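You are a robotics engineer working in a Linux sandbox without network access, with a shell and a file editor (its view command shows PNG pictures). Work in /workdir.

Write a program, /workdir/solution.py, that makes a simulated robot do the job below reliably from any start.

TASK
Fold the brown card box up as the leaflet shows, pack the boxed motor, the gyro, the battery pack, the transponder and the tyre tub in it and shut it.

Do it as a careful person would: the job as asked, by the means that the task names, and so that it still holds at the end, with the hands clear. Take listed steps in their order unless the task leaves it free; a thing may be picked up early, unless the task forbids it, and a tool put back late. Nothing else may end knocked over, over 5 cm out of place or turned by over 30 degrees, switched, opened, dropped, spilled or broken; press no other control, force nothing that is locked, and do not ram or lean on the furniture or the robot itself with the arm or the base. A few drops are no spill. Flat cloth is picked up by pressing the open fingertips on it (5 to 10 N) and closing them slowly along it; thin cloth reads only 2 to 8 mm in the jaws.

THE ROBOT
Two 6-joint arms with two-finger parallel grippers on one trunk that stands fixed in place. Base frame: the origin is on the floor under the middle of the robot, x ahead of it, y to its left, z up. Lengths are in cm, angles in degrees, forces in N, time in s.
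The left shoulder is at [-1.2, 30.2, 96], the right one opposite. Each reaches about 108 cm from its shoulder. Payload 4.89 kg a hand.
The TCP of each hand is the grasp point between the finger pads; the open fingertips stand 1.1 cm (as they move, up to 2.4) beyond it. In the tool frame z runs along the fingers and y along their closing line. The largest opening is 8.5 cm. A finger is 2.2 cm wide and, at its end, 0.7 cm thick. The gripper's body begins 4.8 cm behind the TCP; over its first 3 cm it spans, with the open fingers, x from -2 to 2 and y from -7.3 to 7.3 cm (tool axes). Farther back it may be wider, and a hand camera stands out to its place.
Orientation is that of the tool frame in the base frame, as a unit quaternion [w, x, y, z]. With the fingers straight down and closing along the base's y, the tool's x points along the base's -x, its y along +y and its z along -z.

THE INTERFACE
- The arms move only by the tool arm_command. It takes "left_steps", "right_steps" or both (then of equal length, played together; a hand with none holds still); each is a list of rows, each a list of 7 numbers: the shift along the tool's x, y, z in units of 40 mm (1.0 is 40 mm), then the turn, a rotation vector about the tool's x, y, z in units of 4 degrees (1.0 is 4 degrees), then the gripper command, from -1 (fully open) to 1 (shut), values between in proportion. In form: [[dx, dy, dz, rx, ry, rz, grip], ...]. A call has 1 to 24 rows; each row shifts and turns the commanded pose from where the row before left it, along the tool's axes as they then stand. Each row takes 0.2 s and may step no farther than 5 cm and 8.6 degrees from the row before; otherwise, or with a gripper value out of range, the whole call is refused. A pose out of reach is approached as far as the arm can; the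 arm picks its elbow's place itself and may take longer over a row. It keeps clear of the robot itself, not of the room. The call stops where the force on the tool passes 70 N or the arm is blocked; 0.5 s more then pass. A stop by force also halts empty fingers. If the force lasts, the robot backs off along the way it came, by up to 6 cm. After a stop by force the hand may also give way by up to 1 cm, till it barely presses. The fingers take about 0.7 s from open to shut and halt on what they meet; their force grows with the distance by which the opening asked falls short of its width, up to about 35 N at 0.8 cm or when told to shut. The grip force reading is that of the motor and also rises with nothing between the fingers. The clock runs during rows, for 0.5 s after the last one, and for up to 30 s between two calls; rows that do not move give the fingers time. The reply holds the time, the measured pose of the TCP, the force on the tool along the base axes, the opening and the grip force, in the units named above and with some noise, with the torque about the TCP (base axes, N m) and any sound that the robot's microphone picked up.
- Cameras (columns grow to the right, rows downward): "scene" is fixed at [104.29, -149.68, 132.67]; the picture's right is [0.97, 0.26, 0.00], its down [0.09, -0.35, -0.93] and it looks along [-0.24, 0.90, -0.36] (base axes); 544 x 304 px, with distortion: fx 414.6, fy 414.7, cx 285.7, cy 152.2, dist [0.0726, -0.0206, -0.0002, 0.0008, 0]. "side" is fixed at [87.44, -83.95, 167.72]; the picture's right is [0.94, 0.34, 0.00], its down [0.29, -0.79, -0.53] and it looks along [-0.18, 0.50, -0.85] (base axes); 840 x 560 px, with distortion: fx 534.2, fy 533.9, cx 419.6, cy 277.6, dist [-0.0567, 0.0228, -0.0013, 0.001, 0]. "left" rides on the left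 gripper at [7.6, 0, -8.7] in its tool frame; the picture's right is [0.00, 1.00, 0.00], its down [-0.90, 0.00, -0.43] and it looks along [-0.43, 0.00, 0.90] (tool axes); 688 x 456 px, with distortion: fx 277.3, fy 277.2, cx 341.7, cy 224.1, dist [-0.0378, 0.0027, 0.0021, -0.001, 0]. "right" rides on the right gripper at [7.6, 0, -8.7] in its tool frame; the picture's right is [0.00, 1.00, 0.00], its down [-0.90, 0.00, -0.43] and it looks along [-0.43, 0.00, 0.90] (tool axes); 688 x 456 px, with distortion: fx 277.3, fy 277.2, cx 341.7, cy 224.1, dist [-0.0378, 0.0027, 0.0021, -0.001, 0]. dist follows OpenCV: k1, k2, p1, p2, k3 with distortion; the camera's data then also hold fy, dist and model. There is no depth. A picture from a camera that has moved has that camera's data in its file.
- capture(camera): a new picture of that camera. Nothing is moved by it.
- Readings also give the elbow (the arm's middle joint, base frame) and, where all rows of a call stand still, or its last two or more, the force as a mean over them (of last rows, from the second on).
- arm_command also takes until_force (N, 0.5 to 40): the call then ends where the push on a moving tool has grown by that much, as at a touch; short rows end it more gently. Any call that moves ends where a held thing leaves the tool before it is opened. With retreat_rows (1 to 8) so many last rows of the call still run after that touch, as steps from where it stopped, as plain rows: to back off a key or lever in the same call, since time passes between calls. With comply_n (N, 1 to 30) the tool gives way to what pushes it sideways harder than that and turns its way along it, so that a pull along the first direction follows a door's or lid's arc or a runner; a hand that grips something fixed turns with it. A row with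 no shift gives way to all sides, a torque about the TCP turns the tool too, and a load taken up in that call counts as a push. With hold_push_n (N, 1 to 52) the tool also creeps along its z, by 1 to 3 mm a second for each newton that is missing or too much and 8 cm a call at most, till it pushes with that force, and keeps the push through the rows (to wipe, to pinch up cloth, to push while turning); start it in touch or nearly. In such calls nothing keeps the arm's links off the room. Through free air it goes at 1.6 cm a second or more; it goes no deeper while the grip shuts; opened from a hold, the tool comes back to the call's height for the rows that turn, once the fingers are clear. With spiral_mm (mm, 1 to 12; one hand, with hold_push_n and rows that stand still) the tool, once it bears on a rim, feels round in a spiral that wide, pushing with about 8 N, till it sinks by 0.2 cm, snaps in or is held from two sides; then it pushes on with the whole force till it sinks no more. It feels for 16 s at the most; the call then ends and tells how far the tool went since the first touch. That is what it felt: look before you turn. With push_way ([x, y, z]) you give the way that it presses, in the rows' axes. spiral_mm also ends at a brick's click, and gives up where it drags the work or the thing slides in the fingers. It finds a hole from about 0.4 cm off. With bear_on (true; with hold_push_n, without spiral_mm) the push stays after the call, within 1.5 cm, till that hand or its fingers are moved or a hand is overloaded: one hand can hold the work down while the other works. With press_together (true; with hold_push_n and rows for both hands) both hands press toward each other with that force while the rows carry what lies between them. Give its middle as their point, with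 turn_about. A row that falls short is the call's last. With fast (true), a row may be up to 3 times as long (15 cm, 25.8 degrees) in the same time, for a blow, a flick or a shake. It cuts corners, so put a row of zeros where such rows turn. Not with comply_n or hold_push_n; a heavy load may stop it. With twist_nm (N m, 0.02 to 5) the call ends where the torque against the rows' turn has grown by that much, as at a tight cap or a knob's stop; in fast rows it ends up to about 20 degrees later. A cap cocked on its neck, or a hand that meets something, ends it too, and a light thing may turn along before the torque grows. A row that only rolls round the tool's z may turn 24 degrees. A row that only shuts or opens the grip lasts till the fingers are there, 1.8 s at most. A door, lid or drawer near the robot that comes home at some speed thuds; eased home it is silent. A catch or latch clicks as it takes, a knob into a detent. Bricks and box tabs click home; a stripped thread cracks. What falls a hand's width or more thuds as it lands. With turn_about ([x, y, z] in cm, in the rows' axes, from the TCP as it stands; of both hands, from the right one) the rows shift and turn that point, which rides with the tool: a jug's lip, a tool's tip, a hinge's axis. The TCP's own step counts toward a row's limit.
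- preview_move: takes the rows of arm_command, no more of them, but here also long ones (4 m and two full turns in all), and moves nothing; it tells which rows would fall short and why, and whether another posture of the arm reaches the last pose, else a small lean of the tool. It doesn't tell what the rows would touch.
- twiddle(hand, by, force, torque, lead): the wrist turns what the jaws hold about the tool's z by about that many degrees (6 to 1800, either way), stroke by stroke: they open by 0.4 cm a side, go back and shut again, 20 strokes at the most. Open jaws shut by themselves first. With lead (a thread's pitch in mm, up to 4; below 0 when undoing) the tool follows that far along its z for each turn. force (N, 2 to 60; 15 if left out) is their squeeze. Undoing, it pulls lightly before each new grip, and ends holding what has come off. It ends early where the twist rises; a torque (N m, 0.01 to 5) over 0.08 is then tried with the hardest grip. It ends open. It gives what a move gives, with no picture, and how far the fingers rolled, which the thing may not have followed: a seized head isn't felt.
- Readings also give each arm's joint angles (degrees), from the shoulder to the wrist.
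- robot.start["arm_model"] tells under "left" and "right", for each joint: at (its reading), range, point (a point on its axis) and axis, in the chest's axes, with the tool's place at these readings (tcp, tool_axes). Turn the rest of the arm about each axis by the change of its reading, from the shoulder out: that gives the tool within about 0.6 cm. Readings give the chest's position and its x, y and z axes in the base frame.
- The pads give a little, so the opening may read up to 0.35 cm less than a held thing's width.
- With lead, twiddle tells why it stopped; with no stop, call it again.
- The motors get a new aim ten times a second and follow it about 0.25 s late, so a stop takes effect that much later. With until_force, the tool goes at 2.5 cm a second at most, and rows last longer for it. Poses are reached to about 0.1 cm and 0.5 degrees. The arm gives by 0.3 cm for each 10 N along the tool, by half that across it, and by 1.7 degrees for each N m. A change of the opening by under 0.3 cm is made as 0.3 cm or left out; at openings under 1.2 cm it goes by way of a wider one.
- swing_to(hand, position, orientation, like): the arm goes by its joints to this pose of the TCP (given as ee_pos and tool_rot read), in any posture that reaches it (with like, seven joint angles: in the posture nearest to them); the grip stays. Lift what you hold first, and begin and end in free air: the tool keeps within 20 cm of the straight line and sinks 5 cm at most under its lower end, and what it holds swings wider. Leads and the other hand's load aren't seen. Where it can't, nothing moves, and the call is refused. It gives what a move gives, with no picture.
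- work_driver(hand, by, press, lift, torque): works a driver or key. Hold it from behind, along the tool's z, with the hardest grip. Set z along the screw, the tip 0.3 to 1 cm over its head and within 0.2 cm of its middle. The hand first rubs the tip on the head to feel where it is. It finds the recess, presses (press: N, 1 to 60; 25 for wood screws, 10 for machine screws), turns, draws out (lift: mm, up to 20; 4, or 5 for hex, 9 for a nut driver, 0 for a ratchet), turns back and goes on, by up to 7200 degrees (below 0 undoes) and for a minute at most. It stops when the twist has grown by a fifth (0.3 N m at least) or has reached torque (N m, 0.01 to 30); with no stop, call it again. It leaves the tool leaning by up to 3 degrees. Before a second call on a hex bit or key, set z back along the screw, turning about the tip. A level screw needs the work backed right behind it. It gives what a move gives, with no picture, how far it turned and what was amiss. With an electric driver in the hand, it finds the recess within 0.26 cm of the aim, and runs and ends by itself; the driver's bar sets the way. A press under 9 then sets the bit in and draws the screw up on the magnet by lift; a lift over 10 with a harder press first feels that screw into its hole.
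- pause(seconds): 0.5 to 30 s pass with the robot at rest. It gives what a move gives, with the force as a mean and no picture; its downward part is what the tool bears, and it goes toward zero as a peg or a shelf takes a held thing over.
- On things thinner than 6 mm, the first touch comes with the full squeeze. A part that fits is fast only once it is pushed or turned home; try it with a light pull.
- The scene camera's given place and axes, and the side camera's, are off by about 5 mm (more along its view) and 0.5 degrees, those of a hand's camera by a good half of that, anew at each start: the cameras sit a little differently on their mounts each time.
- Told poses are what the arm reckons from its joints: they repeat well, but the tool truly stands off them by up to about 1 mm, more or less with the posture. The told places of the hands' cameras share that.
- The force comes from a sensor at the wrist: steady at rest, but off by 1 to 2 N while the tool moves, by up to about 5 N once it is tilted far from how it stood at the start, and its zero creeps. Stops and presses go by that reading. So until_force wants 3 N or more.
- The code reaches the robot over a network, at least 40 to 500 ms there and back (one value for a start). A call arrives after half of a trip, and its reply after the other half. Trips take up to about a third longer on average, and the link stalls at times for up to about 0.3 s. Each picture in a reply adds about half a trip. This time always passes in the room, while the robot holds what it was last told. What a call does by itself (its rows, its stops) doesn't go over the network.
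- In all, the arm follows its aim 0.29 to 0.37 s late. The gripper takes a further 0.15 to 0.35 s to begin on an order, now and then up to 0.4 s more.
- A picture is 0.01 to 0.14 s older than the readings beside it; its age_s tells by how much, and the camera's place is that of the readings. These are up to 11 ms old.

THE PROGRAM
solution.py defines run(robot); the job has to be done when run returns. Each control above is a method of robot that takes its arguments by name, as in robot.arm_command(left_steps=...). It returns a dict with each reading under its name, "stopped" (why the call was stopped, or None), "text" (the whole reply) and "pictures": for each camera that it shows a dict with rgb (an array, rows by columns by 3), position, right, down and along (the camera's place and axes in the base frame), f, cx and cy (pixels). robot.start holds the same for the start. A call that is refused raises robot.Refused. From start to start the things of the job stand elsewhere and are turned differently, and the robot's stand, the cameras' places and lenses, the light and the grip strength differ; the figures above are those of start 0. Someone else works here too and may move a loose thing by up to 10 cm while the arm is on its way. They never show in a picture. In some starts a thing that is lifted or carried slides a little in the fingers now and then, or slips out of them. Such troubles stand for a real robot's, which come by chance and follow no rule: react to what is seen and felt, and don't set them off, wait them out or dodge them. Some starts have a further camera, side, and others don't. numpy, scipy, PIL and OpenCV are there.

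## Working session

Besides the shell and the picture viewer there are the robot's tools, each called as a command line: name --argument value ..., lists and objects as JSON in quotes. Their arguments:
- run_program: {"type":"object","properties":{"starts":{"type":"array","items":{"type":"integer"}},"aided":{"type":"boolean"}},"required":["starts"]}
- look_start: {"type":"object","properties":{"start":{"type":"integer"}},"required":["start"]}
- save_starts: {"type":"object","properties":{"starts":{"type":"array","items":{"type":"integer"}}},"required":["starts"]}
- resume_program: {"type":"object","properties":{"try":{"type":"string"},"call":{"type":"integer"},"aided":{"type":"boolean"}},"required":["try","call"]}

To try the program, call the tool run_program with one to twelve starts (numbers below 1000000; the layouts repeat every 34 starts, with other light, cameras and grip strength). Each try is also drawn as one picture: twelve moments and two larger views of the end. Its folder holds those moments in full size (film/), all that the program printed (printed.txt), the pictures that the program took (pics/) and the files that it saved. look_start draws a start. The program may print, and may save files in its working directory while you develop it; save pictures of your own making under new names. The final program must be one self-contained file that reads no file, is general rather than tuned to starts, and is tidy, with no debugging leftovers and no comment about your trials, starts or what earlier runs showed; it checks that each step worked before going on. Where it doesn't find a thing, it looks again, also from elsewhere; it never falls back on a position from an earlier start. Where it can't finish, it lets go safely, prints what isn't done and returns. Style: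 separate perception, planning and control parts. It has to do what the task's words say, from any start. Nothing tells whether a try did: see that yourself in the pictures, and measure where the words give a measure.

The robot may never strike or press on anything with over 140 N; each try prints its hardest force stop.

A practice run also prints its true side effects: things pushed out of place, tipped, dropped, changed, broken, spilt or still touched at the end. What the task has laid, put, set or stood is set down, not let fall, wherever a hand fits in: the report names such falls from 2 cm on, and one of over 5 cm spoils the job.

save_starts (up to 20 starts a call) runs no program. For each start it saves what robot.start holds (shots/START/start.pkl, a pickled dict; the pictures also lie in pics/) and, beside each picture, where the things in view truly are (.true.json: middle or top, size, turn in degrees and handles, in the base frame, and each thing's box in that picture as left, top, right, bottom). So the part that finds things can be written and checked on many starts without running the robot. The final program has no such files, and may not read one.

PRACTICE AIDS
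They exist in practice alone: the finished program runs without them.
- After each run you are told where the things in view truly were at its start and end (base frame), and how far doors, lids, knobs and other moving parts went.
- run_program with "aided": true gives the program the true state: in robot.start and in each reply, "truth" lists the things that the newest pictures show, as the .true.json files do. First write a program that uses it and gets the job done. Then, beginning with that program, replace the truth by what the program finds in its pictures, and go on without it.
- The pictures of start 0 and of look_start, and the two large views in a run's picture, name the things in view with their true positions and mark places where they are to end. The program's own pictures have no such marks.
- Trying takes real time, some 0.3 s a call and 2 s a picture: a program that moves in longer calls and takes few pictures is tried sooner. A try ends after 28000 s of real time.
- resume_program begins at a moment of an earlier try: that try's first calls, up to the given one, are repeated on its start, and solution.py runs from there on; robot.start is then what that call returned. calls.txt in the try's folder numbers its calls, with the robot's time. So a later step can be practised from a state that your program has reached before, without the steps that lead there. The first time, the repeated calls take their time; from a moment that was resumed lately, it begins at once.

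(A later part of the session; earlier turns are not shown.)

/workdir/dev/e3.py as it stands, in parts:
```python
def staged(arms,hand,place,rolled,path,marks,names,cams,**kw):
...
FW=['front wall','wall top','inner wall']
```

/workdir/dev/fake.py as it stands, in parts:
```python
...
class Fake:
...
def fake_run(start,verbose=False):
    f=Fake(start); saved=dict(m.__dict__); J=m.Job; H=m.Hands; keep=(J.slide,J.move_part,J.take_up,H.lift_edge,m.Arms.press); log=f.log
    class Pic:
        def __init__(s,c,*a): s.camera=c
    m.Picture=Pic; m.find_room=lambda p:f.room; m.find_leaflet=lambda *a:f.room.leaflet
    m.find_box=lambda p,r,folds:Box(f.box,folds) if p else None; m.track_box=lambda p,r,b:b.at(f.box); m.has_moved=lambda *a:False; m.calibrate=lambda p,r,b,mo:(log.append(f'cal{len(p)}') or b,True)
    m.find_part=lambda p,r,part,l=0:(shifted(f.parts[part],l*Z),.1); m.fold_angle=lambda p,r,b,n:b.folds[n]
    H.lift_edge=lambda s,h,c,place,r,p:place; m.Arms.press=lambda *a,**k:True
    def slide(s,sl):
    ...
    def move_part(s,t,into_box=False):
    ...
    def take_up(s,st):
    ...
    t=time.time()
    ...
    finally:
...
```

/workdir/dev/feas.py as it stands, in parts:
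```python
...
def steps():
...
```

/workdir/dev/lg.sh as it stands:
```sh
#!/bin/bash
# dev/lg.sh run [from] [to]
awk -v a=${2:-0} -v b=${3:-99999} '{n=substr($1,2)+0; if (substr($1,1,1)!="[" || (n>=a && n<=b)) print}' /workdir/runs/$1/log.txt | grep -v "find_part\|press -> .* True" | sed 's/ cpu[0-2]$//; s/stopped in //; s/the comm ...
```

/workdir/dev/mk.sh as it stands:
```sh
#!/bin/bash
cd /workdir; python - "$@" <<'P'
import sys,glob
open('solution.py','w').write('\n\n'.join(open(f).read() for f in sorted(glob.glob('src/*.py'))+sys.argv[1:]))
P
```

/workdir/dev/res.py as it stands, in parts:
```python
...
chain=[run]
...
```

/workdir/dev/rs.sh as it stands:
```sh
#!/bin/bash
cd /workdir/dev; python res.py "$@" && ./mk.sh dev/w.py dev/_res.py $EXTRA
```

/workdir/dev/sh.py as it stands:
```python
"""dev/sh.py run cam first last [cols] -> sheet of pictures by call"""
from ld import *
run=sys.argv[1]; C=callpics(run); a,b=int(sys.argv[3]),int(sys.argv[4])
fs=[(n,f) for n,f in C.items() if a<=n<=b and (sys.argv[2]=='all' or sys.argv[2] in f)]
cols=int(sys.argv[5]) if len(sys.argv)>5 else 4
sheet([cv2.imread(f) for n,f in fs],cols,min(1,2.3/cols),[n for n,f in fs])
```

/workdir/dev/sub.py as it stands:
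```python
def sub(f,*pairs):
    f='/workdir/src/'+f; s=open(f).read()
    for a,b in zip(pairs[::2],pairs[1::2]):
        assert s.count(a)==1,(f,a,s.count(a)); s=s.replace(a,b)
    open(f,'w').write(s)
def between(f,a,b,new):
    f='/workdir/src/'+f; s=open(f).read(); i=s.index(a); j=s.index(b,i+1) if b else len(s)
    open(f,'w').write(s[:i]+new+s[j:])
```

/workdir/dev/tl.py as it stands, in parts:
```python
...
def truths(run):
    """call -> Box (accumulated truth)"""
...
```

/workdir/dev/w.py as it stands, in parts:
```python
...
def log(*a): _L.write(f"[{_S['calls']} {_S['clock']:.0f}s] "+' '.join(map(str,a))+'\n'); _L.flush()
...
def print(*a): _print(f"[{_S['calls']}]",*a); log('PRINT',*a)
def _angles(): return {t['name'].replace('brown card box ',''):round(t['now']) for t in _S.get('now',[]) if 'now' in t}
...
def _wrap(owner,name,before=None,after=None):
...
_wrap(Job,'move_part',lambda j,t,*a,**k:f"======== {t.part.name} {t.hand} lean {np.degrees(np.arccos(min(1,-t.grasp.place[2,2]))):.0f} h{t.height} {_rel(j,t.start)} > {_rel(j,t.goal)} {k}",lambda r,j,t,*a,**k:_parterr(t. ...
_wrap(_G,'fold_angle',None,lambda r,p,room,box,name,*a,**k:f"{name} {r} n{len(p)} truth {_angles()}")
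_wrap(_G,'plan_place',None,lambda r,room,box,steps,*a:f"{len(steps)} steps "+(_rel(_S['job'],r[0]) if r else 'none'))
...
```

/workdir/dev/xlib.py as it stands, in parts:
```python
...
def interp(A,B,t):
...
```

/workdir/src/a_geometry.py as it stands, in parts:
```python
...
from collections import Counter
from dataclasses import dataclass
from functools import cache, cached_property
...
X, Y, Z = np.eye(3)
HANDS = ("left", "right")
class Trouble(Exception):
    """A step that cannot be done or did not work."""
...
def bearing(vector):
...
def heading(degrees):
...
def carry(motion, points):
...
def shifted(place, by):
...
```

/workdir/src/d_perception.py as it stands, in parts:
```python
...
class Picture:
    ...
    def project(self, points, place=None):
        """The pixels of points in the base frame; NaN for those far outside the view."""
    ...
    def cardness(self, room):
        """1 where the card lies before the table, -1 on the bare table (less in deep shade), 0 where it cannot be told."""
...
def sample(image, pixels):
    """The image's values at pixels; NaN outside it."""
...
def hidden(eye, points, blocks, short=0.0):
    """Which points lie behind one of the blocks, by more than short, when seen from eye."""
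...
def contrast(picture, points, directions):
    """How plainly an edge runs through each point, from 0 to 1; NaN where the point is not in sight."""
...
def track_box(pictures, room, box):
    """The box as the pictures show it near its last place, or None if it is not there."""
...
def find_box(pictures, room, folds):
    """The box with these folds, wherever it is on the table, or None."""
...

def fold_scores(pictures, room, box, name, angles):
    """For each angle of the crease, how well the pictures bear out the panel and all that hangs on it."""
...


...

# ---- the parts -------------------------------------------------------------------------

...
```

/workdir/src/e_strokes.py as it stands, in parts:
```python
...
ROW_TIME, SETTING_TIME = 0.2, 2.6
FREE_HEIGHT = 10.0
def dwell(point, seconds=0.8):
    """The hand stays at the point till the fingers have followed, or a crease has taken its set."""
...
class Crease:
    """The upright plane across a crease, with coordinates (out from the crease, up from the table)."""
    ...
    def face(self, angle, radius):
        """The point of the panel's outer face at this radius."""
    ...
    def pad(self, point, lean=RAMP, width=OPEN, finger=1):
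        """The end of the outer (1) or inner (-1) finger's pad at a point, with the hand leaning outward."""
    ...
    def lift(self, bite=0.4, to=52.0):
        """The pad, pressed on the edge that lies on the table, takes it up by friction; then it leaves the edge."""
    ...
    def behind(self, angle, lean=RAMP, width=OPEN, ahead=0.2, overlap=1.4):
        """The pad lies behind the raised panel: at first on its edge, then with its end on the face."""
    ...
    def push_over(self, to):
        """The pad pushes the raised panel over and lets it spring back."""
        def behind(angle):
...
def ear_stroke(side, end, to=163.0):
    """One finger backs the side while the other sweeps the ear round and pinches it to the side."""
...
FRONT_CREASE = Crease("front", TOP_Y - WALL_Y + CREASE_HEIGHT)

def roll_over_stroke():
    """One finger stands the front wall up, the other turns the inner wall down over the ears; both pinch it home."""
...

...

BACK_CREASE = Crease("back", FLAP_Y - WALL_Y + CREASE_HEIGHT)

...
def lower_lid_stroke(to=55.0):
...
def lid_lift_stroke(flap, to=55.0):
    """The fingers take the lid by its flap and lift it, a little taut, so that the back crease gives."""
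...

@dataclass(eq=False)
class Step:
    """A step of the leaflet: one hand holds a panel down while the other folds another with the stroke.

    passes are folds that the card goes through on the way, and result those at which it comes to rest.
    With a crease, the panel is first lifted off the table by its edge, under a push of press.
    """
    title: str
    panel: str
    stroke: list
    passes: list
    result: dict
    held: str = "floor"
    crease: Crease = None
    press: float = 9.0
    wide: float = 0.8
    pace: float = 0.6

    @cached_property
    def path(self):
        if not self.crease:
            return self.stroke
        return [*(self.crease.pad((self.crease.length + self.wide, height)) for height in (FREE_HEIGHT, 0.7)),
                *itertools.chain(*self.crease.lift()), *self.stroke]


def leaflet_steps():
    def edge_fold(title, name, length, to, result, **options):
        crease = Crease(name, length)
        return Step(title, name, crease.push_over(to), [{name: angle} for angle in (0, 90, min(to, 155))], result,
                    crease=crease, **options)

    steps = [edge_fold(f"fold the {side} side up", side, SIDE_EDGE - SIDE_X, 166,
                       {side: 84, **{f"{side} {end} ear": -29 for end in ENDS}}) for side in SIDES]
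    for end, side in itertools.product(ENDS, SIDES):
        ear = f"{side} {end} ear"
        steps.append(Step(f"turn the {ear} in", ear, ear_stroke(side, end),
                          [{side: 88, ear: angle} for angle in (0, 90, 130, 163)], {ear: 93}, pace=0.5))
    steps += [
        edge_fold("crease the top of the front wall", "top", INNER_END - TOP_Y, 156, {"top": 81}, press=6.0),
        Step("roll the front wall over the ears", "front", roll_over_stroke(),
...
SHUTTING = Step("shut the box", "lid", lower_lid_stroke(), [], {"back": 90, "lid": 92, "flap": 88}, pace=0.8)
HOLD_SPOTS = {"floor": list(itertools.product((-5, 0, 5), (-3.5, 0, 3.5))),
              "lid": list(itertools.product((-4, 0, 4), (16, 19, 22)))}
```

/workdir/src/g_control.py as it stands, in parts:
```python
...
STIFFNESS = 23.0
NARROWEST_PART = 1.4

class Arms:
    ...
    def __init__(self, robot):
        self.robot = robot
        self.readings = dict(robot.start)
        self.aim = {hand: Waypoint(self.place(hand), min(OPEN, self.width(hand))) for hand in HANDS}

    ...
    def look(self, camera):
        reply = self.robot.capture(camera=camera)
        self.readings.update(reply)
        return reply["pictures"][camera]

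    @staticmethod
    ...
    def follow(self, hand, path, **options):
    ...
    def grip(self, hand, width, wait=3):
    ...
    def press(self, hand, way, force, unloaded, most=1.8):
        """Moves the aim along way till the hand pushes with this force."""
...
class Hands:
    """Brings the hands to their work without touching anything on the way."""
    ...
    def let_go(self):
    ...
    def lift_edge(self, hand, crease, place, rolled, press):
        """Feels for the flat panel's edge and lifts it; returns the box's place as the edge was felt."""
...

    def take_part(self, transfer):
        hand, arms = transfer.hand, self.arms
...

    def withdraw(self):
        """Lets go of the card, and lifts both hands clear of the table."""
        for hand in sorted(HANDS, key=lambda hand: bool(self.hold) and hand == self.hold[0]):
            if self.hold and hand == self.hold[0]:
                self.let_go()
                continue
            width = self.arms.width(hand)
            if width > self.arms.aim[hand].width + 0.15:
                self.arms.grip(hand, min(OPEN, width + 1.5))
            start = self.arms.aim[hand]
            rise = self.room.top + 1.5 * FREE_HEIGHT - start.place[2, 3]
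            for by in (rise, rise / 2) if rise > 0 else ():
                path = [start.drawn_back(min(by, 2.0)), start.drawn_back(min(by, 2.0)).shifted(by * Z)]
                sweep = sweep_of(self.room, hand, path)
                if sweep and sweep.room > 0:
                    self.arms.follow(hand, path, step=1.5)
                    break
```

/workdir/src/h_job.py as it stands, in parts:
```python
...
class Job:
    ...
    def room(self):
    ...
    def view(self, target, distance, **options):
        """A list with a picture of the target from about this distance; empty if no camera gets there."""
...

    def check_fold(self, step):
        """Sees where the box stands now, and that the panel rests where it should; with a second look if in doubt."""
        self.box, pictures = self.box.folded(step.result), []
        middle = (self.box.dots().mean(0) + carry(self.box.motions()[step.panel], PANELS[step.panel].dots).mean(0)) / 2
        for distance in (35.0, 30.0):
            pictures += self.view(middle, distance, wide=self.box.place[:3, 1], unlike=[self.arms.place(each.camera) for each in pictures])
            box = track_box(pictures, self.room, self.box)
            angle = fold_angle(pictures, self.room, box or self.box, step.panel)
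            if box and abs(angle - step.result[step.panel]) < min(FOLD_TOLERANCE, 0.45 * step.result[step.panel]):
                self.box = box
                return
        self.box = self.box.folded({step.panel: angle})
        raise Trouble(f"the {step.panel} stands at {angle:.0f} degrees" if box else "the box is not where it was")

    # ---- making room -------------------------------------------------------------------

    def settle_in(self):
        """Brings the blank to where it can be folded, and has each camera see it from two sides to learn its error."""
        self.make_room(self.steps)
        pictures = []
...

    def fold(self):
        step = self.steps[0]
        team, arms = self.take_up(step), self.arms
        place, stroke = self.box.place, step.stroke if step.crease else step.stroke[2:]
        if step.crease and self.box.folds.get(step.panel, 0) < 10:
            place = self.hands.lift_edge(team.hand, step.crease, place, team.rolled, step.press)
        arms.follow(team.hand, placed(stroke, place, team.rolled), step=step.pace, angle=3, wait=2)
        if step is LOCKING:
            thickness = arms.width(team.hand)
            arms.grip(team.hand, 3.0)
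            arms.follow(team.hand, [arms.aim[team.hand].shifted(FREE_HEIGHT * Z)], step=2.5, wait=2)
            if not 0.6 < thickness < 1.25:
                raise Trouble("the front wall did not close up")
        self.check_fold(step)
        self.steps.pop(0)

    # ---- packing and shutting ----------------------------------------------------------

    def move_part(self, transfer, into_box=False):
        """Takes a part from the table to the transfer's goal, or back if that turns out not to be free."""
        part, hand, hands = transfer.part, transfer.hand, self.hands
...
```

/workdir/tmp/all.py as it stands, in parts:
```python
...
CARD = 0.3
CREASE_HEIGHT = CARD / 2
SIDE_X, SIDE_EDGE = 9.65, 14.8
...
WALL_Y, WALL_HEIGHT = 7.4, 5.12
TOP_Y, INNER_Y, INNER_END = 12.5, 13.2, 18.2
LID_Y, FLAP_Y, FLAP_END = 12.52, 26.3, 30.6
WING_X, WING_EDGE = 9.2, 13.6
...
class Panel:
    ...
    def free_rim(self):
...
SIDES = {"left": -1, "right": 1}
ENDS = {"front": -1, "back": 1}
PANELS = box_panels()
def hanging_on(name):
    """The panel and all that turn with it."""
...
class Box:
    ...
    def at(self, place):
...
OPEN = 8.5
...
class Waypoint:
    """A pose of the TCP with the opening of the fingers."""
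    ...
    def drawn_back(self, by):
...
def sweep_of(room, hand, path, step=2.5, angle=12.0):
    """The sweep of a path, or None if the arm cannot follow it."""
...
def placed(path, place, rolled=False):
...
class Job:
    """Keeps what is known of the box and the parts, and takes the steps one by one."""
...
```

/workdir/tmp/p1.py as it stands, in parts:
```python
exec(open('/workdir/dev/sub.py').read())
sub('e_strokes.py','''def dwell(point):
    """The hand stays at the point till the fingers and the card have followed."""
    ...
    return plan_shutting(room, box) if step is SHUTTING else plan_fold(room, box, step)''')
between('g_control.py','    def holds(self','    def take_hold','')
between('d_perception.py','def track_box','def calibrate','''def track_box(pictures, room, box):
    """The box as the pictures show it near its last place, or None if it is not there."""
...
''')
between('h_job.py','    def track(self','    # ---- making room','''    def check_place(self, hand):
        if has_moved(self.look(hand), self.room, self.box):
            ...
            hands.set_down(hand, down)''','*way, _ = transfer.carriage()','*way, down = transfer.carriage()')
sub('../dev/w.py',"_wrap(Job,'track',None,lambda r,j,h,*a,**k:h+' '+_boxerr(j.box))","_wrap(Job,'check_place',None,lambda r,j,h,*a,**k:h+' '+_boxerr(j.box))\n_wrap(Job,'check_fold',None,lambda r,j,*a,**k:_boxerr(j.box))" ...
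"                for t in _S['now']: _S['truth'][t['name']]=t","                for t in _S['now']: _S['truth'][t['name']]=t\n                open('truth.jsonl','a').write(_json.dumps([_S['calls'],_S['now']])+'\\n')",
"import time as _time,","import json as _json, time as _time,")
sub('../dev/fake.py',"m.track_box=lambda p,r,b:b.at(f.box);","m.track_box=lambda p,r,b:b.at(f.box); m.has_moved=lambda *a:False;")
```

```bash
cd /workdir
python - <<'P'
exec(open('/workdir/dev/sub.py').read())
between('e_strokes.py','def roll_over_stroke():','BACK_CREASE = ','''def roll_over_stroke(start=10.0):
    """One finger stands the front wall up, and the other turns the inner wall down over the ears."""
    wall = TOP_Y - WALL_Y

    def jaws(roll):
        outer = FRONT_CREASE.face(90, wall - np.interp(roll, (90, 160), (1.2, 4.1)))
        crease = (CREASE_HEIGHT + wall) * Y[:2] + (INNER_Y - TOP_Y) * heading(90 + min(roll, 90))[:2]
        inner = crease + FRONT_CREASE.face(90 + roll, np.interp(roll, (110, 150), (3.7, 4.25))) - (0, CREASE_HEIGHT)
        span = inner - outer
        return FRONT_CREASE.pad(outer, bearing((-span[0], span[1])), np.linalg.norm(span))

    stand_up = [FRONT_CREASE.behind(angle, np.interp(angle, (40, 88), (30, 48)), overlap=1.2)
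                for angle in np.linspace(start, 88, 10)]
    return [FRONT_CREASE.behind(start, 30, ahead=-2.0), *stand_up, *(jaws(roll) for roll in (55, *range(70, 151, 10))),
            *dwell(jaws(160), SETTING_TIME)]


def pinch_stroke():
    """The pads reach down to the floor and draw the inner wall's edge along it till its tabs stand over their slots."""
    return [point for out, height, lean, width in (
        (0.4, 1.8, 0, 4.8), (0.4, 0.4, 0, 4.8), (0.15, 0.4, 0, 3.3), (0.15, 0.4, 0, 2.5), (0.2, 0.5, 3, 2.0),
        (0.3, 0.7, 4, 1.3), (0.3, 0.8, 3, 0.0), (0.2, 0.8, 0, 0.0))
        for point in dwell(FRONT_CREASE.pad((out, height), lean, width))]


''')
between('e_strokes.py','@dataclass(eq=False)\nclass Step','HOLD_SPOTS','''@dataclass(eq=False)
class Step:
    """A step of the leaflet: one hand holds a panel down while the other folds another with the stroke.

    passes are folds that the card goes through on the way, result those at which it should come to rest, and
    outcomes all at which it may. With a crease, the panel is first lifted off the table by its edge, under a
    push of press. pinch is a stroke that follows till the tabs lock, and again the step to take after a half success.
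    """
    title: str
    panel: str
    stroke: list
    passes: list
    result: dict
    outcomes: list = None
    tolerance: float = 13.0
    held: str = "floor"
    crease: Crease = None
    press: float = 9.0
    wide: float = 0.8
    pace: float = 0.6
    pinch: list = ()
    again: "Step" = None

    def __post_init__(self):
        self.outcomes = self.outcomes or [{self.panel: angle} for angle in range(-34 if "ear" in self.panel else 0, 114, 2)]

    @cached_property
    def path(self):
        if not self.crease:
            return [*self.stroke, *self.pinch]
        return [*(self.crease.pad((self.crease.length + self.wide, height)) for height in (FREE_HEIGHT, 0.7)),
                *itertools.chain(*self.crease.lift()), *self.stroke, *self.pinch]

    def is_done(self, folds):
        return all(abs(folds[name] - angle) < self.tolerance for name, angle in self.result.items() if name in folds)


def edge_fold(title, name, length, to, result, **options):
    crease = Crease(name, length)
    passes = [{name: angle} for angle in (0, 90, min(to, 155))]
    return Step(title, name, crease.push_over(to), passes, result, crease=crease, **options)


def side_step(side):
    def folds(angle):
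        return {side: angle, **{f"{side} {end} ear": np.interp(angle, (66, 80), (0, -29)) for end in ENDS}}

    return edge_fold(f"fold the {side} side up", side, SIDE_EDGE - SIDE_X, 166, folds(84),
                     outcomes=[folds(angle) for angle in range(0, 100, 2)])


def ear_step(side, end):
    ear = f"{side} {end} ear"
    passes = [{side: 88, ear: angle} for angle in (0, 90, 130, 163)]
    return Step(f"turn the {ear} in", ear, ear_stroke(side, end), passes, {ear: 93}, pace=0.5)


def locking_step():
    def folds(*rows):
        return [dict(zip(("front", "top", "inner"), row)) for row in rows]

    locked, = folds((90, 83, 96))
    outcomes = folds(*((front, top, 0) for front in range(0, 90, 11) for top in (15, 48, 81)),
                     *((87, 97, inner) for inner in (10, 25, 40, 55)))
    again = roll_over_stroke(35)
    step = Step("roll the front wall over the ears", "front", [again[0].shifted(FREE_HEIGHT * Z), *again],
                folds((50, 81, 0), (90, 80, 4), (90, 90, 50)), {**locked, **dict.fromkeys(SIDES, 90)},
                [locked, *outcomes], pace=0.5, pinch=pinch_stroke())
    return replace(step, stroke=roll_over_stroke(), crease=FRONT_CREASE, press=10.0, wide=3.0, again=step)


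FOLDING = [
    *(side_step(side) for side in SIDES),
    *(ear_step(side, end) for end in ENDS for side in SIDES),
    edge_fold("crease the top of the front wall", "top", INNER_END - TOP_Y, 156, {"top": 81}, press=6.0),
    locking_step(),
    *(edge_fold(f"fold the {side} wing up", f"{side} wing", WING_EDGE - WING_X, 178, {f"{side} wing": 95}, held="lid")
      for side in SIDES),
    edge_fold("fold the flap up", "flap", FLAP_END - FLAP_Y, 106, {"flap": 56}, held="lid"),
    Step("raise the lid", "back", lid_lift_stroke(56), [{"back": angle} for angle in (0, 30, 55)], {"back": 18},
         tolerance=9.0, pace=1.2),
]
SHUTTING = Step("shut the box", "lid", lower_lid_stroke(), [], {"back": 90, "lid": 92, "flap": 88}, pace=0.8)
''')
sub('a_geometry.py','import dataclass','import dataclass, replace')
between('d_perception.py','def fold_scores','# ---- the parts','''def fold_state(pictures, room, box, name, outcomes):
    """That one of the outcomes for which the pictures best bear out the panel and all that hangs on it."""
    moving, images = hanging_on(name), [picture.cardness(room) for picture in pictures]

    def score(folds):
        folded, total = box.folded(folds), 0.0
        motions, blocks = folded.motions(), folded.blocks()
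        edges = np.concatenate([carry(motions[each], PANELS[each].free_rim[0]) for each in moving])
        along = np.concatenate([PANELS[each].free_rim[1] @ motions[each][:3, :3].T for each in moving])
        dots = np.concatenate([carry(motions[each], PANELS[each].dots) for each in moving])
        for picture, image in zip(pictures, images):
            plain = np.where(hidden(picture.eye, edges, blocks, 0.8), np.nan, contrast(picture, edges, along))
            total += np.nansum(plain - 0.45) / len(edges) - (sample(image, picture.project(dots)) < -0.8).mean()
        return total

    return max(outcomes, key=score)


''')
between('h_job.py','    def check_fold','    # ---- making room','''    def check_fold(self, step):
        """Sees where the box stands now, and that the panel rests where it should; with a second look if in doubt."""
        self.box, pictures = self.box.folded(step.result), []
        middle = (self.box.dots().mean(0) + carry(self.box.motions()[step.panel], PANELS[step.panel].dots).mean(0)) / 2
        for distance in (35.0, 30.0):
            earlier = [self.arms.place(picture.camera) for picture in pictures]
            pictures += self.view(middle, distance, wide=self.box.place[:3, 1], unlike=earlier)
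            folds = fold_state(pictures, self.room, self.box, step.panel, step.outcomes)
            box = track_box(pictures, self.room, self.box.folded(folds)) or find_box(pictures, self.room, self.box.folds)
            if box:
                self.box = self.box.at(box.place)
                folds = fold_state(pictures, self.room, self.box, step.panel, step.outcomes)
                if step.is_done(folds):
                    self.box = self.box.folded(folds)
                    return
        self.box = self.box.folded(folds)
        raise Trouble(f"the {step.panel} stands at {folds[step.panel]:.0f} degrees" if box else "the box is not in sight")

''')
between('h_job.py','    def fold(self):','    # ---- packing','''    def fold(self):
        step = self.steps[0]
        raised = self.box.folds.get(step.panel, 0)
        work = step.again if step.again and raised > 35 else step
        team, place, locked = self.take_up(work), self.box.place, not work.pinch
        try:
            if work.crease and raised < 12:
                place = self.hands.lift_edge(team.hand, work.crease, place, team.rolled, work.press)
            stroke = placed(work.stroke if work.crease else work.stroke[2:], place, team.rolled)
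            self.arms.follow(team.hand, stroke, step=work.pace, angle=3, wait=2)
            locked = locked or self.hands.pinch_home(team.hand, placed(work.pinch, place, team.rolled))
        except Trouble as trouble:
            print(f"Mishap: {trouble}.")
            self.hands.withdraw()
        self.check_fold(step)
        if not locked:
            raise Trouble("the tabs did not lock")
        self.steps.pop(0)

''')
sub('g_control.py','''    def take_part(self''','''    def pinch_home(self, hand, path):
        """Pinches the rolled wall together, again if need be; returns whether its tabs locked."""
        for _ in range(3):
            self.arms.sounds = ""
            self.arms.follow(hand, path, step=0.5, angle=3, wait=2)
            thickness = self.arms.width(hand)
            self.arms.grip(hand, 3.5)
            locked = "click" in self.arms.sounds or 2 * CARD < thickness < LOCKED_WALL
            if locked:
                break
        self.arms.follow(hand, [self.arms.aim[hand].shifted(FREE_HEIGHT * Z)], step=2.5, wait=2)
        return locked

    def take_part(self''','NARROWEST_PART = 1.4','NARROWEST_PART, LOCKED_WALL = 1.4, 1.15',
'''        self.readings = dict(robot.start)
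''','''        self.readings, self.sounds = dict(robot.start), ""
''','''            self.readings.update(reply)
            stopped,''','''            self.readings.update(reply)
            self.sounds += " ".join(re.findall(r"heard: (.*)", reply["text"]))
            stopped,''')
between('g_control.py','    def withdraw(self):',None,'''    def withdraw(self):
        """Lets go of the card, and lifts both hands clear of the table as far as they can."""
        for hand in sorted(HANDS, key=lambda hand: bool(self.hold) and hand == self.hold[0]):
            with suppress(Trouble):
                if self.hold and hand == self.hold[0]:
                    self.let_go()
                else:
                    self.lift_clear(hand)

    def lift_clear(self, hand):
        width = self.arms.width(hand)
        if width > self.arms.aim[hand].width + 0.15:
            self.arms.grip(hand, min(OPEN, width + 1.5))
        start = self.arms.aim[hand]
        rise = self.room.top + 1.5 * FREE_HEIGHT - start.place[2, 3]
        for by in (rise, rise / 2) if rise > 0 else ():
            path = [start.drawn_back(min(by, 2.0)), start.drawn_back(min(by, 2.0)).shifted(by * Z)]
            sweep = sweep_of(self.room, hand, path)
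            if sweep and sweep.room > 0:
                return self.arms.follow(hand, path, step=1.5)
''')
sub('a_geometry.py','from dataclasses','from contextlib import suppress\nfrom dataclasses')
sub('../dev/w.py',"""_wrap(_G,'fold_angle',None,lambda r,p,room,box,name,*a,**k:f"{name} {r} n{len(p)} truth {_angles()}")""",
"""_wrap(_G,'fold_state',None,lambda r,p,room,box,name,*a,**k:f"{ {k:round(v) for k,v in r.items()} } n{len(p)} truth { {k:v for k,v in _angles().items() if v} }")
_wrap(Hands,'pinch_home',None,lambda r,*a:r)""")
sub('../dev/fake.py','m.fold_angle=lambda p,r,b,n:b.folds[n]','m.fold_state=lambda p,r,b,n,o:{n:b.folds[n]}')
P
dev/rs.sh 046_start4 216 7 "(-0.11,0.07,0)"
```

```text
(no output)
```

resume_program --try "046_start4" --call 216 --aided true

```text
start 4: the program ran to its end; ended at 950 s after 117 calls; force stops 0; side effects: none; picture: runs/054_start4/film.png
truly, at the start (base frame, cm): brown card box middle [75.1, 33.1, 74.1], turned 99.0 degrees; boxed motor middle [94.5, 22.4, 75.2], turned 107.0 degrees; brown card box inside top [74.9, 33.1, 74.3], turned 99.0 degrees; gyro middle [104.6, 30.8, 75.0], turned -155.0 degrees; battery pack middle [108.6, 56.4, 75.2], turned -29.0 degrees; transponder middle [36.6, 42.4, 75.0], turned 0.0 degrees; tyre tub middle [35.2, 32.6, 75.1], turned -156.0 degrees; brown card box right lid wing middle [53.9, 41.2, 74.1], turned to 0.0 degrees (shut 90.0, open 0.0); brown card box lid flap middle [47.0, 28.9, 74.1], turned to 0.0 degrees (shut 90.0, open 0.0); card box leaflet middle [70.0, 57.0, 88.5], turned 0.0 degrees; brown card box right back ear middle [63.5, 43.7, 74.1], turned to 0.0 degrees (shut 90.0, open 0.0); brown card box lid middle [55.9, 30.3, 74.1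], turned to 0.0 degrees (shut 90.0, open 0.0); brown card box left lid wing middle [57.2, 19.2, 74.1], turned to 0.0 degrees (shut 90.0, open 0.0); brown card box left back ear middle [67.1, 19.6, 74.1], turned to 0.0 degrees (shut 90.0, open 0.0); brown card box back wall middle [65.2, 31.7, 74.1], turned to -0.0 degrees (shut 90.0, open 0.0)
truly, at the end (base frame, cm): brown card box middle [45.8, 25.8, 74.1], turned -68.0 degrees; boxed motor middle [95.3, 22.9, 75.2], turned 98.0 degrees; brown card box inside top [45.9, 25.9, 74.3], turned -68.0 degrees; gyro middle [104.6, 30.8, 75.0], turned -155.0 degrees; battery pack middle [108.6, 56.4, 75.2], turned -29.0 degrees; transponder middle [36.6, 42.4, 75.0], turned 0.0 degrees; tyre tub middle [29.0, 34.2, 75.1], turned -156.0 degrees; brown card box inner wall middle [35.9, 21.7, 78.7], turned to 71.5 degrees (shut 90.0, open 0.0); brown card box left back ear middle [49.6, 35.1, 77.0], turned to 91.1 degrees (shut 90.0, open 0.0); brown card box right back ear middle [55.0, 21.7, 77.2], turned to 91.2 degrees (shut 90.0, open 0.0); brown card box back wall middle [55.0, 29.6, 74.6], turned to 9.9 degrees (shut 90.0, open 0.0); brown card box wall top middle [34.4, 21.2, 76.5], turned to 36.8 degrees (shut 90.0, open 0.0); brown card box left side middle [42.0, 35.0, 76.7], turned to 82.9 degrees (shut 90.0, open 0.0); brown card box front wall middle [36.7, 22.1, 75.2], turned to 24.0 degrees (shut 90.0, open 0.0); brown card box left front ear middle [36.3, 29.6, 77.0], turned to 85.7 degrees (shut 90.0, open 0.0); brown card box right side middle [49.6, 16.5, 76.7], turned to 79.7 degrees (shut 90.0, open 0.0)
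truly, parts that move: brown card box right lid wing turns from 90 (shut) to 0 (open) degrees: 0 at the start, 0 to 1.4 on the way, 1.2 at the end; brown card box lid flap turns from 90 (shut) to 0 (open) degrees: 0 at the start, 0 to 0.6 on the way, 0.5 at the end; brown card box right back ear turns from 90 (shut) to 0 (open) degrees: 0 at the start, 0 to 93 on the way, 91.2 at the end; brown card box lid turns from 90 (shut) to 0 (open) degrees: 0 at the start, -1.3 to 7.3 on the way, -1.3 at the end; brown card box left lid wing turns from 90 (shut) to 0 (open) degrees: 0 at the start, 0 to 1 on the way, 1 at the end; brown card box left back ear turns from 90 (shut) to 0 (open) degrees: 0 at the start, 0 to 92.9 on the way, 91.1 at the end; brown card box back wall turns from 90 (shut) to 0 (open) degrees: -0 at the start, -0 to 36.4 on the way, 9.9 at the end; brown card box left side turns from 90 (shut) to 0 (open) degrees: 84.1 at the start, 82.9 to 90.5 on the way, 82.9 at the end
[258] Mishap: the box is not in sight.
[277] Mishap: the right arm has no free way.
[296] Mishap: the box is not where it was.
[313] Mishap: the box is not where it was.
[330] Mishap: the box is not where it was.
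[333] Stopped: no success in 5 tries. Not done: roll the front wall over the ears; fold the left wing up; fold the right wing up; fold the flap up; raise the lid; pack the boxed motor; pack the gyro; pack the battery pack; pack the transponder; pack the tyre tub; shut the box.
```

```bash
cd /workdir; W=240 dev/lg.sh 054_start4 0 280; python dev/sh.py 054_start4 all 226 278 4
```

```text
[216 0s] take_up ======== roll the front wall over the ears
[219 640s] check_place -> right boxerr [-0.11  0.07] 0.0
[226 652s] check_place -> left boxerr [-0.12 -0.03] 0.0
[228 656s] take_up -> left rolled False hold [0.   5.22 2.52] lean 45
[235 672s] lift_edge -> felt [0.   0.16]
[238 687s] STOP row 7 (left hand): the held thing left the tool; {left: ([-2., -0., -0.])}
[243 704s] grip -> left 3.5 got 3.84
[246 718s] grip -> left 3.5 got 3.96
[249 731s] grip -> left 3.5 got 4.12
[250 733s] pinch_home -> False
[255 744s] fold_state -> {front: 88, top: 15, inner: 0} n1 truth {inner wall: 120, front wall: 45, wall top: 2, left front ear: 87, right front ear: 87, left side: 90, right side: 90, left back ear: 92, right back ear: 92}
[258 755s] fold_state -> {front: 88, top: 15, inner: 0} n2 truth {front wall: 7, inner wall: 121, wall top: 36, right front ear: 86, left front ear: 86, right side: 85, left side: 83, right back ear: 92, left back ear: 92}
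[258 755s] check_fold TROUBLE the box is not in sight
[258 755s] PRINT Mishap: the box is not in sight.
[259 759s] grip -> left 5.6 got 5.69
[263 768s] survey -> boxerr [-0.15  0.07] -0.7 at (37.7,17.0,-93) boxed motor err [-0.21 -0.  ] 0; gyro err [ 0.26 -0.27] -12; battery pack err [-0.08  0.25] -3; transponder err [ 0.23 -0.31] -2; tyre tub err [-0.07 -0.27] -67 cpu3
[263 768s] take_up ======== roll the front wall over the ears
[263 768s] plan_place -> 6 steps (24.0,7.5,-73) cpu5
[263 768s] slide right from (37.7,17.0,-93)
[266 782s] check_place -> right boxerr [-0.15  0.07] -0.7
[273 799s] STOP row 3 (right hand): the held thing left the tool; {right: ([-0.,  0.,  0.])}
[277 809s] slide -> (25.6,10.9,-67)boxerr [0.14 0.06] -0.8
[277 809s] move_part ======== tyre tub right lean 0 h5.0 (9.1,19.5,91) > (7.0,23.0,91) {}
[277 809s] move_part TROUBLE the right arm has no free way
[277 809s] take_up TROUBLE the right arm has no free way
[277 809s] PRINT Mishap: the right arm has no free way.
```

View /workdir/tmp/m.png

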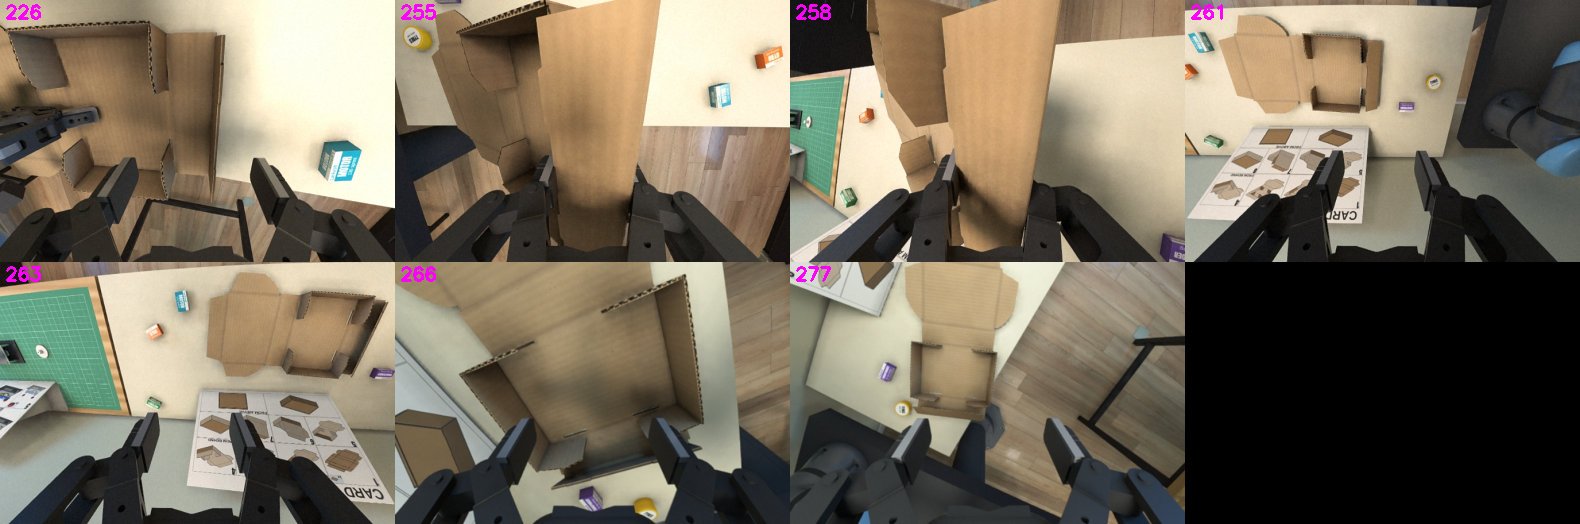

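```bash
cd /workdir; python - <<'P'
exec(open('/workdir/dev/sub.py').read())
sub('e_strokes.py',''',
            *dwell(jaws(160), SETTING_TIME)]''',']','''        (0.4, 1.8, 0, 4.8), (0.4, 0.4, 0, 4.8), (0.15, 0.4, 0, 3.3), (0.15, 0.4, 0, 2.5), (0.2, 0.5, 3, 2.0),
''','''        (0.25, 1.5, 0, 3.5), (0.25, 0.4, 0, 3.5), (0.15, 0.4, 0, 2.6), (0.2, 0.5, 3, 2.0),
''','''*((87, 97, inner) for inner in (10, 25, 40, 55)))''','''*((87, 97, inner) for inner in (10, 25, 40, 55)), (25, 40, 70), (50, 70, 55))''')
between('g_control.py','    def pinch_home','    def take_part','''    def pinch_home(self, hand, path):
        """Pinches the rolled wall together, again if it sticks on the way; returns whether its tabs locked."""
        for _ in range(3):
            self.arms.sounds = ""
            self.arms.follow(hand, path, step=0.5, angle=3, wait=2)
            thickness = self.arms.width(hand)
            self.arms.grip(hand, path[0].width)
            locked = "click" in self.arms.sounds or 2 * CARD < thickness < LOCKED_WALL
            if locked or not LOCKED_WALL < thickness < path[0].width - 0.5:
                break
        if not locked:
            self.arms.grip(hand, OPEN)
        self.arms.follow(hand, [self.arms.aim[hand].shifted(FREE_HEIGHT * Z)], step=2.5, wait=2)
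        return locked

''')
P
cat > dev/e4.py <<'P'
def _go(s):
    arms=s.arms; arms.aim['left'].width=OPEN; path=roll_over_stroke()+pinch_stroke(); n=len(path)
    arms.aim['right']=Waypoint(shifted(arms.place('right'),-1.25*Z),0.)
    staged(arms,'left',s.box.place,False,path,[25,29,33,37,41,45,49],FW,['right','left'],step=.5,angle=3)
    arms.grip('left',3.); arms.look('right'); log(_angles())
Job.do_all=_go; Hands.withdraw=lambda s:None
P
EXTRA="dev/e3.py dev/e4.py" dev/rs.sh 046_start4 235 7 "(-0.12,0.2,0)"
```

```text
(no output)
```

resume_program --try "046_start4" --call 235 --aided true

```text
start 4: the program ran to its end; ended at 710 s after 21 calls; force stops 0; side effects: parcel is still touched; picture: runs/055_start4/film.png
truly, at the start (base frame, cm): brown card box middle [75.1, 33.1, 74.1], turned 99.0 degrees; boxed motor middle [94.5, 22.4, 75.2], turned 107.0 degrees; brown card box inside top [74.9, 33.1, 74.3], turned 99.0 degrees; gyro middle [104.6, 30.8, 75.0], turned -155.0 degrees; battery pack middle [108.6, 56.4, 75.2], turned -29.0 degrees; transponder middle [36.6, 42.4, 75.0], turned 0.0 degrees; tyre tub middle [35.2, 32.6, 75.1], turned -156.0 degrees; brown card box right lid wing middle [53.9, 41.2, 74.1], turned to 0.0 degrees (shut 90.0, open 0.0); brown card box lid flap middle [47.0, 28.9, 74.1], turned to 0.0 degrees (shut 90.0, open 0.0); card box leaflet middle [70.0, 57.0, 88.5], turned 0.0 degrees; brown card box right back ear middle [63.5, 43.7, 74.1], turned to 0.0 degrees (shut 90.0, open 0.0); brown card box lid middle [55.9, 30.3, 74.1], turned to 0.0 degrees (shut 90.0, open 0.0); brown card box left lid wing middle [57.2, 19.2, 74.1], turned to 0.0 degrees (shut 90.0, open 0.0); brown card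 box left back ear middle [67.1, 19.6, 74.1], turned to 0.0 degrees (shut 90.0, open 0.0); brown card box back wall middle [65.2, 31.7, 74.1], turned to -0.0 degrees (shut 90.0, open 0.0)
truly, at the end (base frame, cm): brown card box middle [64.9, 23.3, 74.1], turned 98.0 degrees; boxed motor middle [94.5, 22.4, 75.2], turned 107.0 degrees; brown card box inside top [64.7, 23.3, 74.3], turned 98.0 degrees; gyro middle [104.6, 30.8, 75.0], turned -155.0 degrees; battery pack middle [108.6, 56.4, 75.2], turned -29.0 degrees; tyre tub middle [29.0, 34.2, 75.1], turned -156.0 degrees; brown card box front wall middle [72.3, 24.3, 76.7], turned to 89.5 degrees (shut 90.0, open 0.0); brown card box inner wall middle [71.6, 24.2, 76.8], turned to 95.2 degrees (shut 90.0, open 0.0); brown card box wall top middle [71.9, 24.3, 79.3], turned to 84.0 degrees (shut 90.0, open 0.0); brown card box back wall middle [55.0, 22.0, 74.1], turned to 0.1 degrees (shut 90.0, open 0.0); brown card box right front ear middle [71.0, 30.9, 76.7], turned to 89.6 degrees (shut 90.0, open 0.0); brown card box left front ear middle [72.8, 17.6, 76.7], turned to 89.6 degrees (shut 90.0, open 0.0); brown card box right back ear middle [57.1, 29.1, 76.7], turned to 92.9 degrees (shut 90.0, open 0.0); brown card box left back ear middle [58.9, 15.7, 76.7], turned to 92.8 degrees (shut 90.0, open 0.0); brown card box right side middle [63.6, 32.9, 76.7], turned to 90.2 degrees (shut 90.0, open 0.0); brown card box left side middle [66.2, 13.8, 76.7], turned to 90.1 degrees (shut 90.0, open 0.0)
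truly, parts that move: brown card box right lid wing turns from 90 (shut) to 0 (open) degrees: 0 at the start, 0 to 0 on the way, 0 at the end; brown card box lid flap turns from 90 (shut) to 0 (open) degrees: 0 at the start, 0 to 0 on the way, 0 at the end; brown card box right back ear turns from 90 (shut) to 0 (open) degrees: 0 at the start, 0 to 93 on the way, 92.9 at the end; brown card box lid turns from 90 (shut) to 0 (open) degrees: 0 at the start, 0 to 0 on the way, 0 at the end; brown card box left lid wing turns from 90 (shut) to 0 (open) degrees: 0 at the start, 0 to 0 on the way, 0 at the end; brown card box left back ear turns from 90 (shut) to 0 (open) degrees: 0 at the start, 0 to 92.8 on the way, 92.8 at the end; brown card box back wall turns from 90 (shut) to 0 (open) degrees: -0 at the start, -0 to 0.7 on the way, 0.1 at the end; brown card box inner wall turns from 90 (shut) to 0 (open) degrees: -1 at the start, -1 to 108.8 on the way, 95.2 at the end
[256] The box is folded, packed and shut.
```

```bash
cd /workdir; dev/lg.sh 055_start4; EXTRA="dev/e3.py dev/e4.py" dev/rs.sh 046_start4 235 7 "(-0.12,-0.35,0)"
```

```text
[237 684s] STOP row 24 (left hand): the held thing left the tool; {left: ([-1.,  0.,  4.])}
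[240 688s] 25 [88, 98, 49] pads [-7.62  1.52] [-4.07  1.54] lean 0 err [0.05 0.02] F [-1.  1.  3.] w 3.55 g 0.9 box [-0.01  0.29]
[242 691s] 29 [89, 98, 54] pads [-7.62  0.37] [-4.07  0.39] lean 0 err [ 0.05 -0.03] F [1. 3. 2.] w 3.55 g 2.0 box [-0.01  0.29]
[244 693s] 33 [89, 98, 61] pads [-7.35  0.21] [-4.67  0.23] lean 0 err [ 0.22 -0.18] F [ 0.  6. -0.] w 2.68 g 3.6 box [-0.02  0.19]
[245 695s] STOP row 3 (left hand): the held thing left the tool; {left: ([-1., -1.,  1.])}
[248 699s] 37 [89, 89, 74] pads [-7.49  0.18] [-5.1   0.32] lean 3 err [ 0.29 -0.33] F [ 0.  4. -0.] w 2.4 g 11.7 box [-0.03  0.09]
[250 702s] 41 [89, 76, 93] pads [-7.5   0.37] [-5.67  0.52] lean 5 err [ 0.44 -0.31] F [-0.  8. -5.] w 1.84 g 14.8 box [-0.05 -0.01]
[252 704s] 45 [90, 70, 109] pads [-7.71  0.32] [-6.63  0.38] lean 3 err [ 0.53 -0.43] F [ 0. 14. -6.] w 1.08 g 24.8 box [ 0.02 -0.22]
[254 707s] 49 [90, 74, 106] pads [-7.73  0.37] [-6.81  0.38] lean 0 err [ 0.33 -0.4 ] F [-1.  7. -7.] w 0.92 g 21.4 box [ 0.02 -0.22]
[255 710s] TXT heard: click, click
[255 710s] grip -> left 3.0 got 3.04
[256 710s] {front wall: 90, inner wall: 95, wall top: 84, back wall: 0, right front ear: 90, left front ear: 90, right back ear: 93, left back ear: 93, right side: 90}
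[256 710s] PRINT The box is folded, packed and shut.
[256 710s] END cpu 0.695392312
```

resume_program --try "046_start4" --call 235 --aided true

```text
start 4: the program ran to its end; ended at 706 s after 19 calls; force stops 0; side effects: parcel is still touched; picture: runs/056_start4/film.png
truly, at the start (base frame, cm): brown card box middle [75.1, 33.1, 74.1], turned 99.0 degrees; boxed motor middle [94.5, 22.4, 75.2], turned 107.0 degrees; brown card box inside top [74.9, 33.1, 74.3], turned 99.0 degrees; gyro middle [104.6, 30.8, 75.0], turned -155.0 degrees; battery pack middle [108.6, 56.4, 75.2], turned -29.0 degrees; transponder middle [36.6, 42.4, 75.0], turned 0.0 degrees; tyre tub middle [35.2, 32.6, 75.1], turned -156.0 degrees; brown card box right lid wing middle [53.9, 41.2, 74.1], turned to 0.0 degrees (shut 90.0, open 0.0); brown card box lid flap middle [47.0, 28.9, 74.1], turned to 0.0 degrees (shut 90.0, open 0.0); card box leaflet middle [70.0, 57.0, 88.5], turned 0.0 degrees; brown card box right back ear middle [63.5, 43.7, 74.1], turned to 0.0 degrees (shut 90.0, open 0.0); brown card box lid middle [55.9, 30.3, 74.1], turned to 0.0 degrees (shut 90.0, open 0.0); brown card box left lid wing middle [57.2, 19.2, 74.1], turned to 0.0 degrees (shut 90.0, open 0.0); brown card box left back ear middle [67.1, 19.6, 74.1], turned to 0.0 degrees (shut 90.0, open 0.0); brown card box back wall middle [65.2, 31.7, 74.1], turned to -0.0 degrees (shut 90.0, open 0.0)
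truly, at the end (base frame, cm): brown card box middle [64.8, 23.4, 74.1], turned 98.0 degrees; boxed motor middle [94.5, 22.4, 75.2], turned 107.0 degrees; brown card box inside top [64.6, 23.4, 74.3], turned 98.0 degrees; gyro middle [104.6, 30.8, 75.0], turned -155.0 degrees; battery pack middle [108.6, 56.4, 75.2], turned -29.0 degrees; tyre tub middle [29.0, 34.2, 75.1], turned -156.0 degrees; brown card box inner wall middle [71.1, 24.3, 77.0], turned to 91.7 degrees (shut 90.0, open 0.0); brown card box front wall middle [72.2, 24.4, 76.7], turned to 88.8 degrees (shut 90.0, open 0.0); brown card box wall top middle [71.9, 24.4, 79.3], turned to 77.4 degrees (shut 90.0, open 0.0); brown card box back wall middle [54.9, 22.0, 74.1], turned to 0.2 degrees (shut 90.0, open 0.0); brown card box left front ear middle [72.8, 17.8, 76.6], turned to 89.6 degrees (shut 90.0, open 0.0); brown card box right front ear middle [70.9, 31.0, 76.7], turned to 89.6 degrees (shut 90.0, open 0.0); brown card box right back ear middle [57.0, 29.1, 76.7], turned to 92.9 degrees (shut 90.0, open 0.0); brown card box left back ear middle [58.9, 15.7, 76.6], turned to 92.8 degrees (shut 90.0, open 0.0); brown card box right side middle [63.5, 32.9, 76.7], turned to 90.8 degrees (shut 90.0, open 0.0); brown card box left side middle [66.2, 13.9, 76.7], turned to 91.0 degrees (shut 90.0, open 0.0)
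truly, parts that move: brown card box right lid wing turns from 90 (shut) to 0 (open) degrees: 0 at the start, 0 to 0 on the way, 0 at the end; brown card box lid flap turns from 90 (shut) to 0 (open) degrees: 0 at the start, 0 to 0 on the way, 0 at the end; brown card box right back ear turns from 90 (shut) to 0 (open) degrees: 0 at the start, 0 to 93 on the way, 92.9 at the end; brown card box lid turns from 90 (shut) to 0 (open) degrees: 0 at the start, 0 to 0 on the way, 0 at the end; brown card box left lid wing turns from 90 (shut) to 0 (open) degrees: 0 at the start, 0 to 0 on the way, 0 at the end; brown card box left back ear turns from 90 (shut) to 0 (open) degrees: 0 at the start, 0 to 92.8 on the way, 92.8 at the end; brown card box back wall turns from 90 (shut) to 0 (open) degrees: -0 at the start, -0 to 0.2 on the way, 0.2 at the end; brown card box inner wall turns from 90 (shut) to 0 (open) degrees: -1 at the start, -1 to 91.7 on the way, 91.7 at the end
[254] The box is folded, packed and shut.
```

```bash
cd /workdir; dev/lg.sh 056_start4
```

```text
[237 683s] STOP row 24 (left hand): the held thing left the tool; {left: ([2., 1., 4.])}
[240 688s] 25 [91, 99, 41] pads [-7.81  1.77] [-4.17  1.75] lean -0 err [-0.07  0.24] F [-0. -3.  6.] w 3.64 g 2.5 box [-0.01 -0.26]
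[242 691s] 29 [90, 99, 47] pads [-7.8   0.59] [-4.13  0.56] lean -0 err [-0.05  0.15] F [-0. -2.  6.] w 3.67 g 4.3 box [-0.01 -0.26]
[244 693s] 33 [90, 98, 59] pads [-7.81  0.45] [-4.98  0.44] lean -0 err [-0.14  0.03] F [-0. -4.  2.] w 2.83 g 7.8 box [-0.01 -0.26]
[246 696s] 37 [89, 96, 63] pads [-7.83  0.43] [-5.25  0.56] lean 3 err [ 0.07 -0.09] F [-3.  0.  2.] w 2.59 g 19.4 box [-0.01 -0.26]
[248 698s] 41 [89, 84, 81] pads [-7.9   0.45] [-5.75  0.62] lean 4 err [ 0.21 -0.23] F [-1.  4. -2.] w 2.16 g 20.9 box [-0.02 -0.36]
[250 701s] 45 [89, 79, 89] pads [-8.12  0.49] [-6.2   0.63] lean 4 err [ 0.48 -0.24] F [-2. 13.  0.] w 1.92 g 20.3 box [ 0.05 -0.58]
[252 703s] 49 [89, 78, 91] pads [-8.12  0.59] [-6.28  0.62] lean 1 err [ 0.35 -0.18] F [2. 9. 1.] w 1.84 g 19.1 box [ 0.05 -0.58]
[253 706s] grip -> left 3.0 got 3.04
[254 706s] {inner wall: 92, front wall: 89, wall top: 77, back wall: 0, left front ear: 90, right front ear: 90, right back ear: 93, left back ear: 93, right side: 91}
[254 706s] PRINT The box is folded, packed and shut.
[254 706s] END cpu 0.70363141
```

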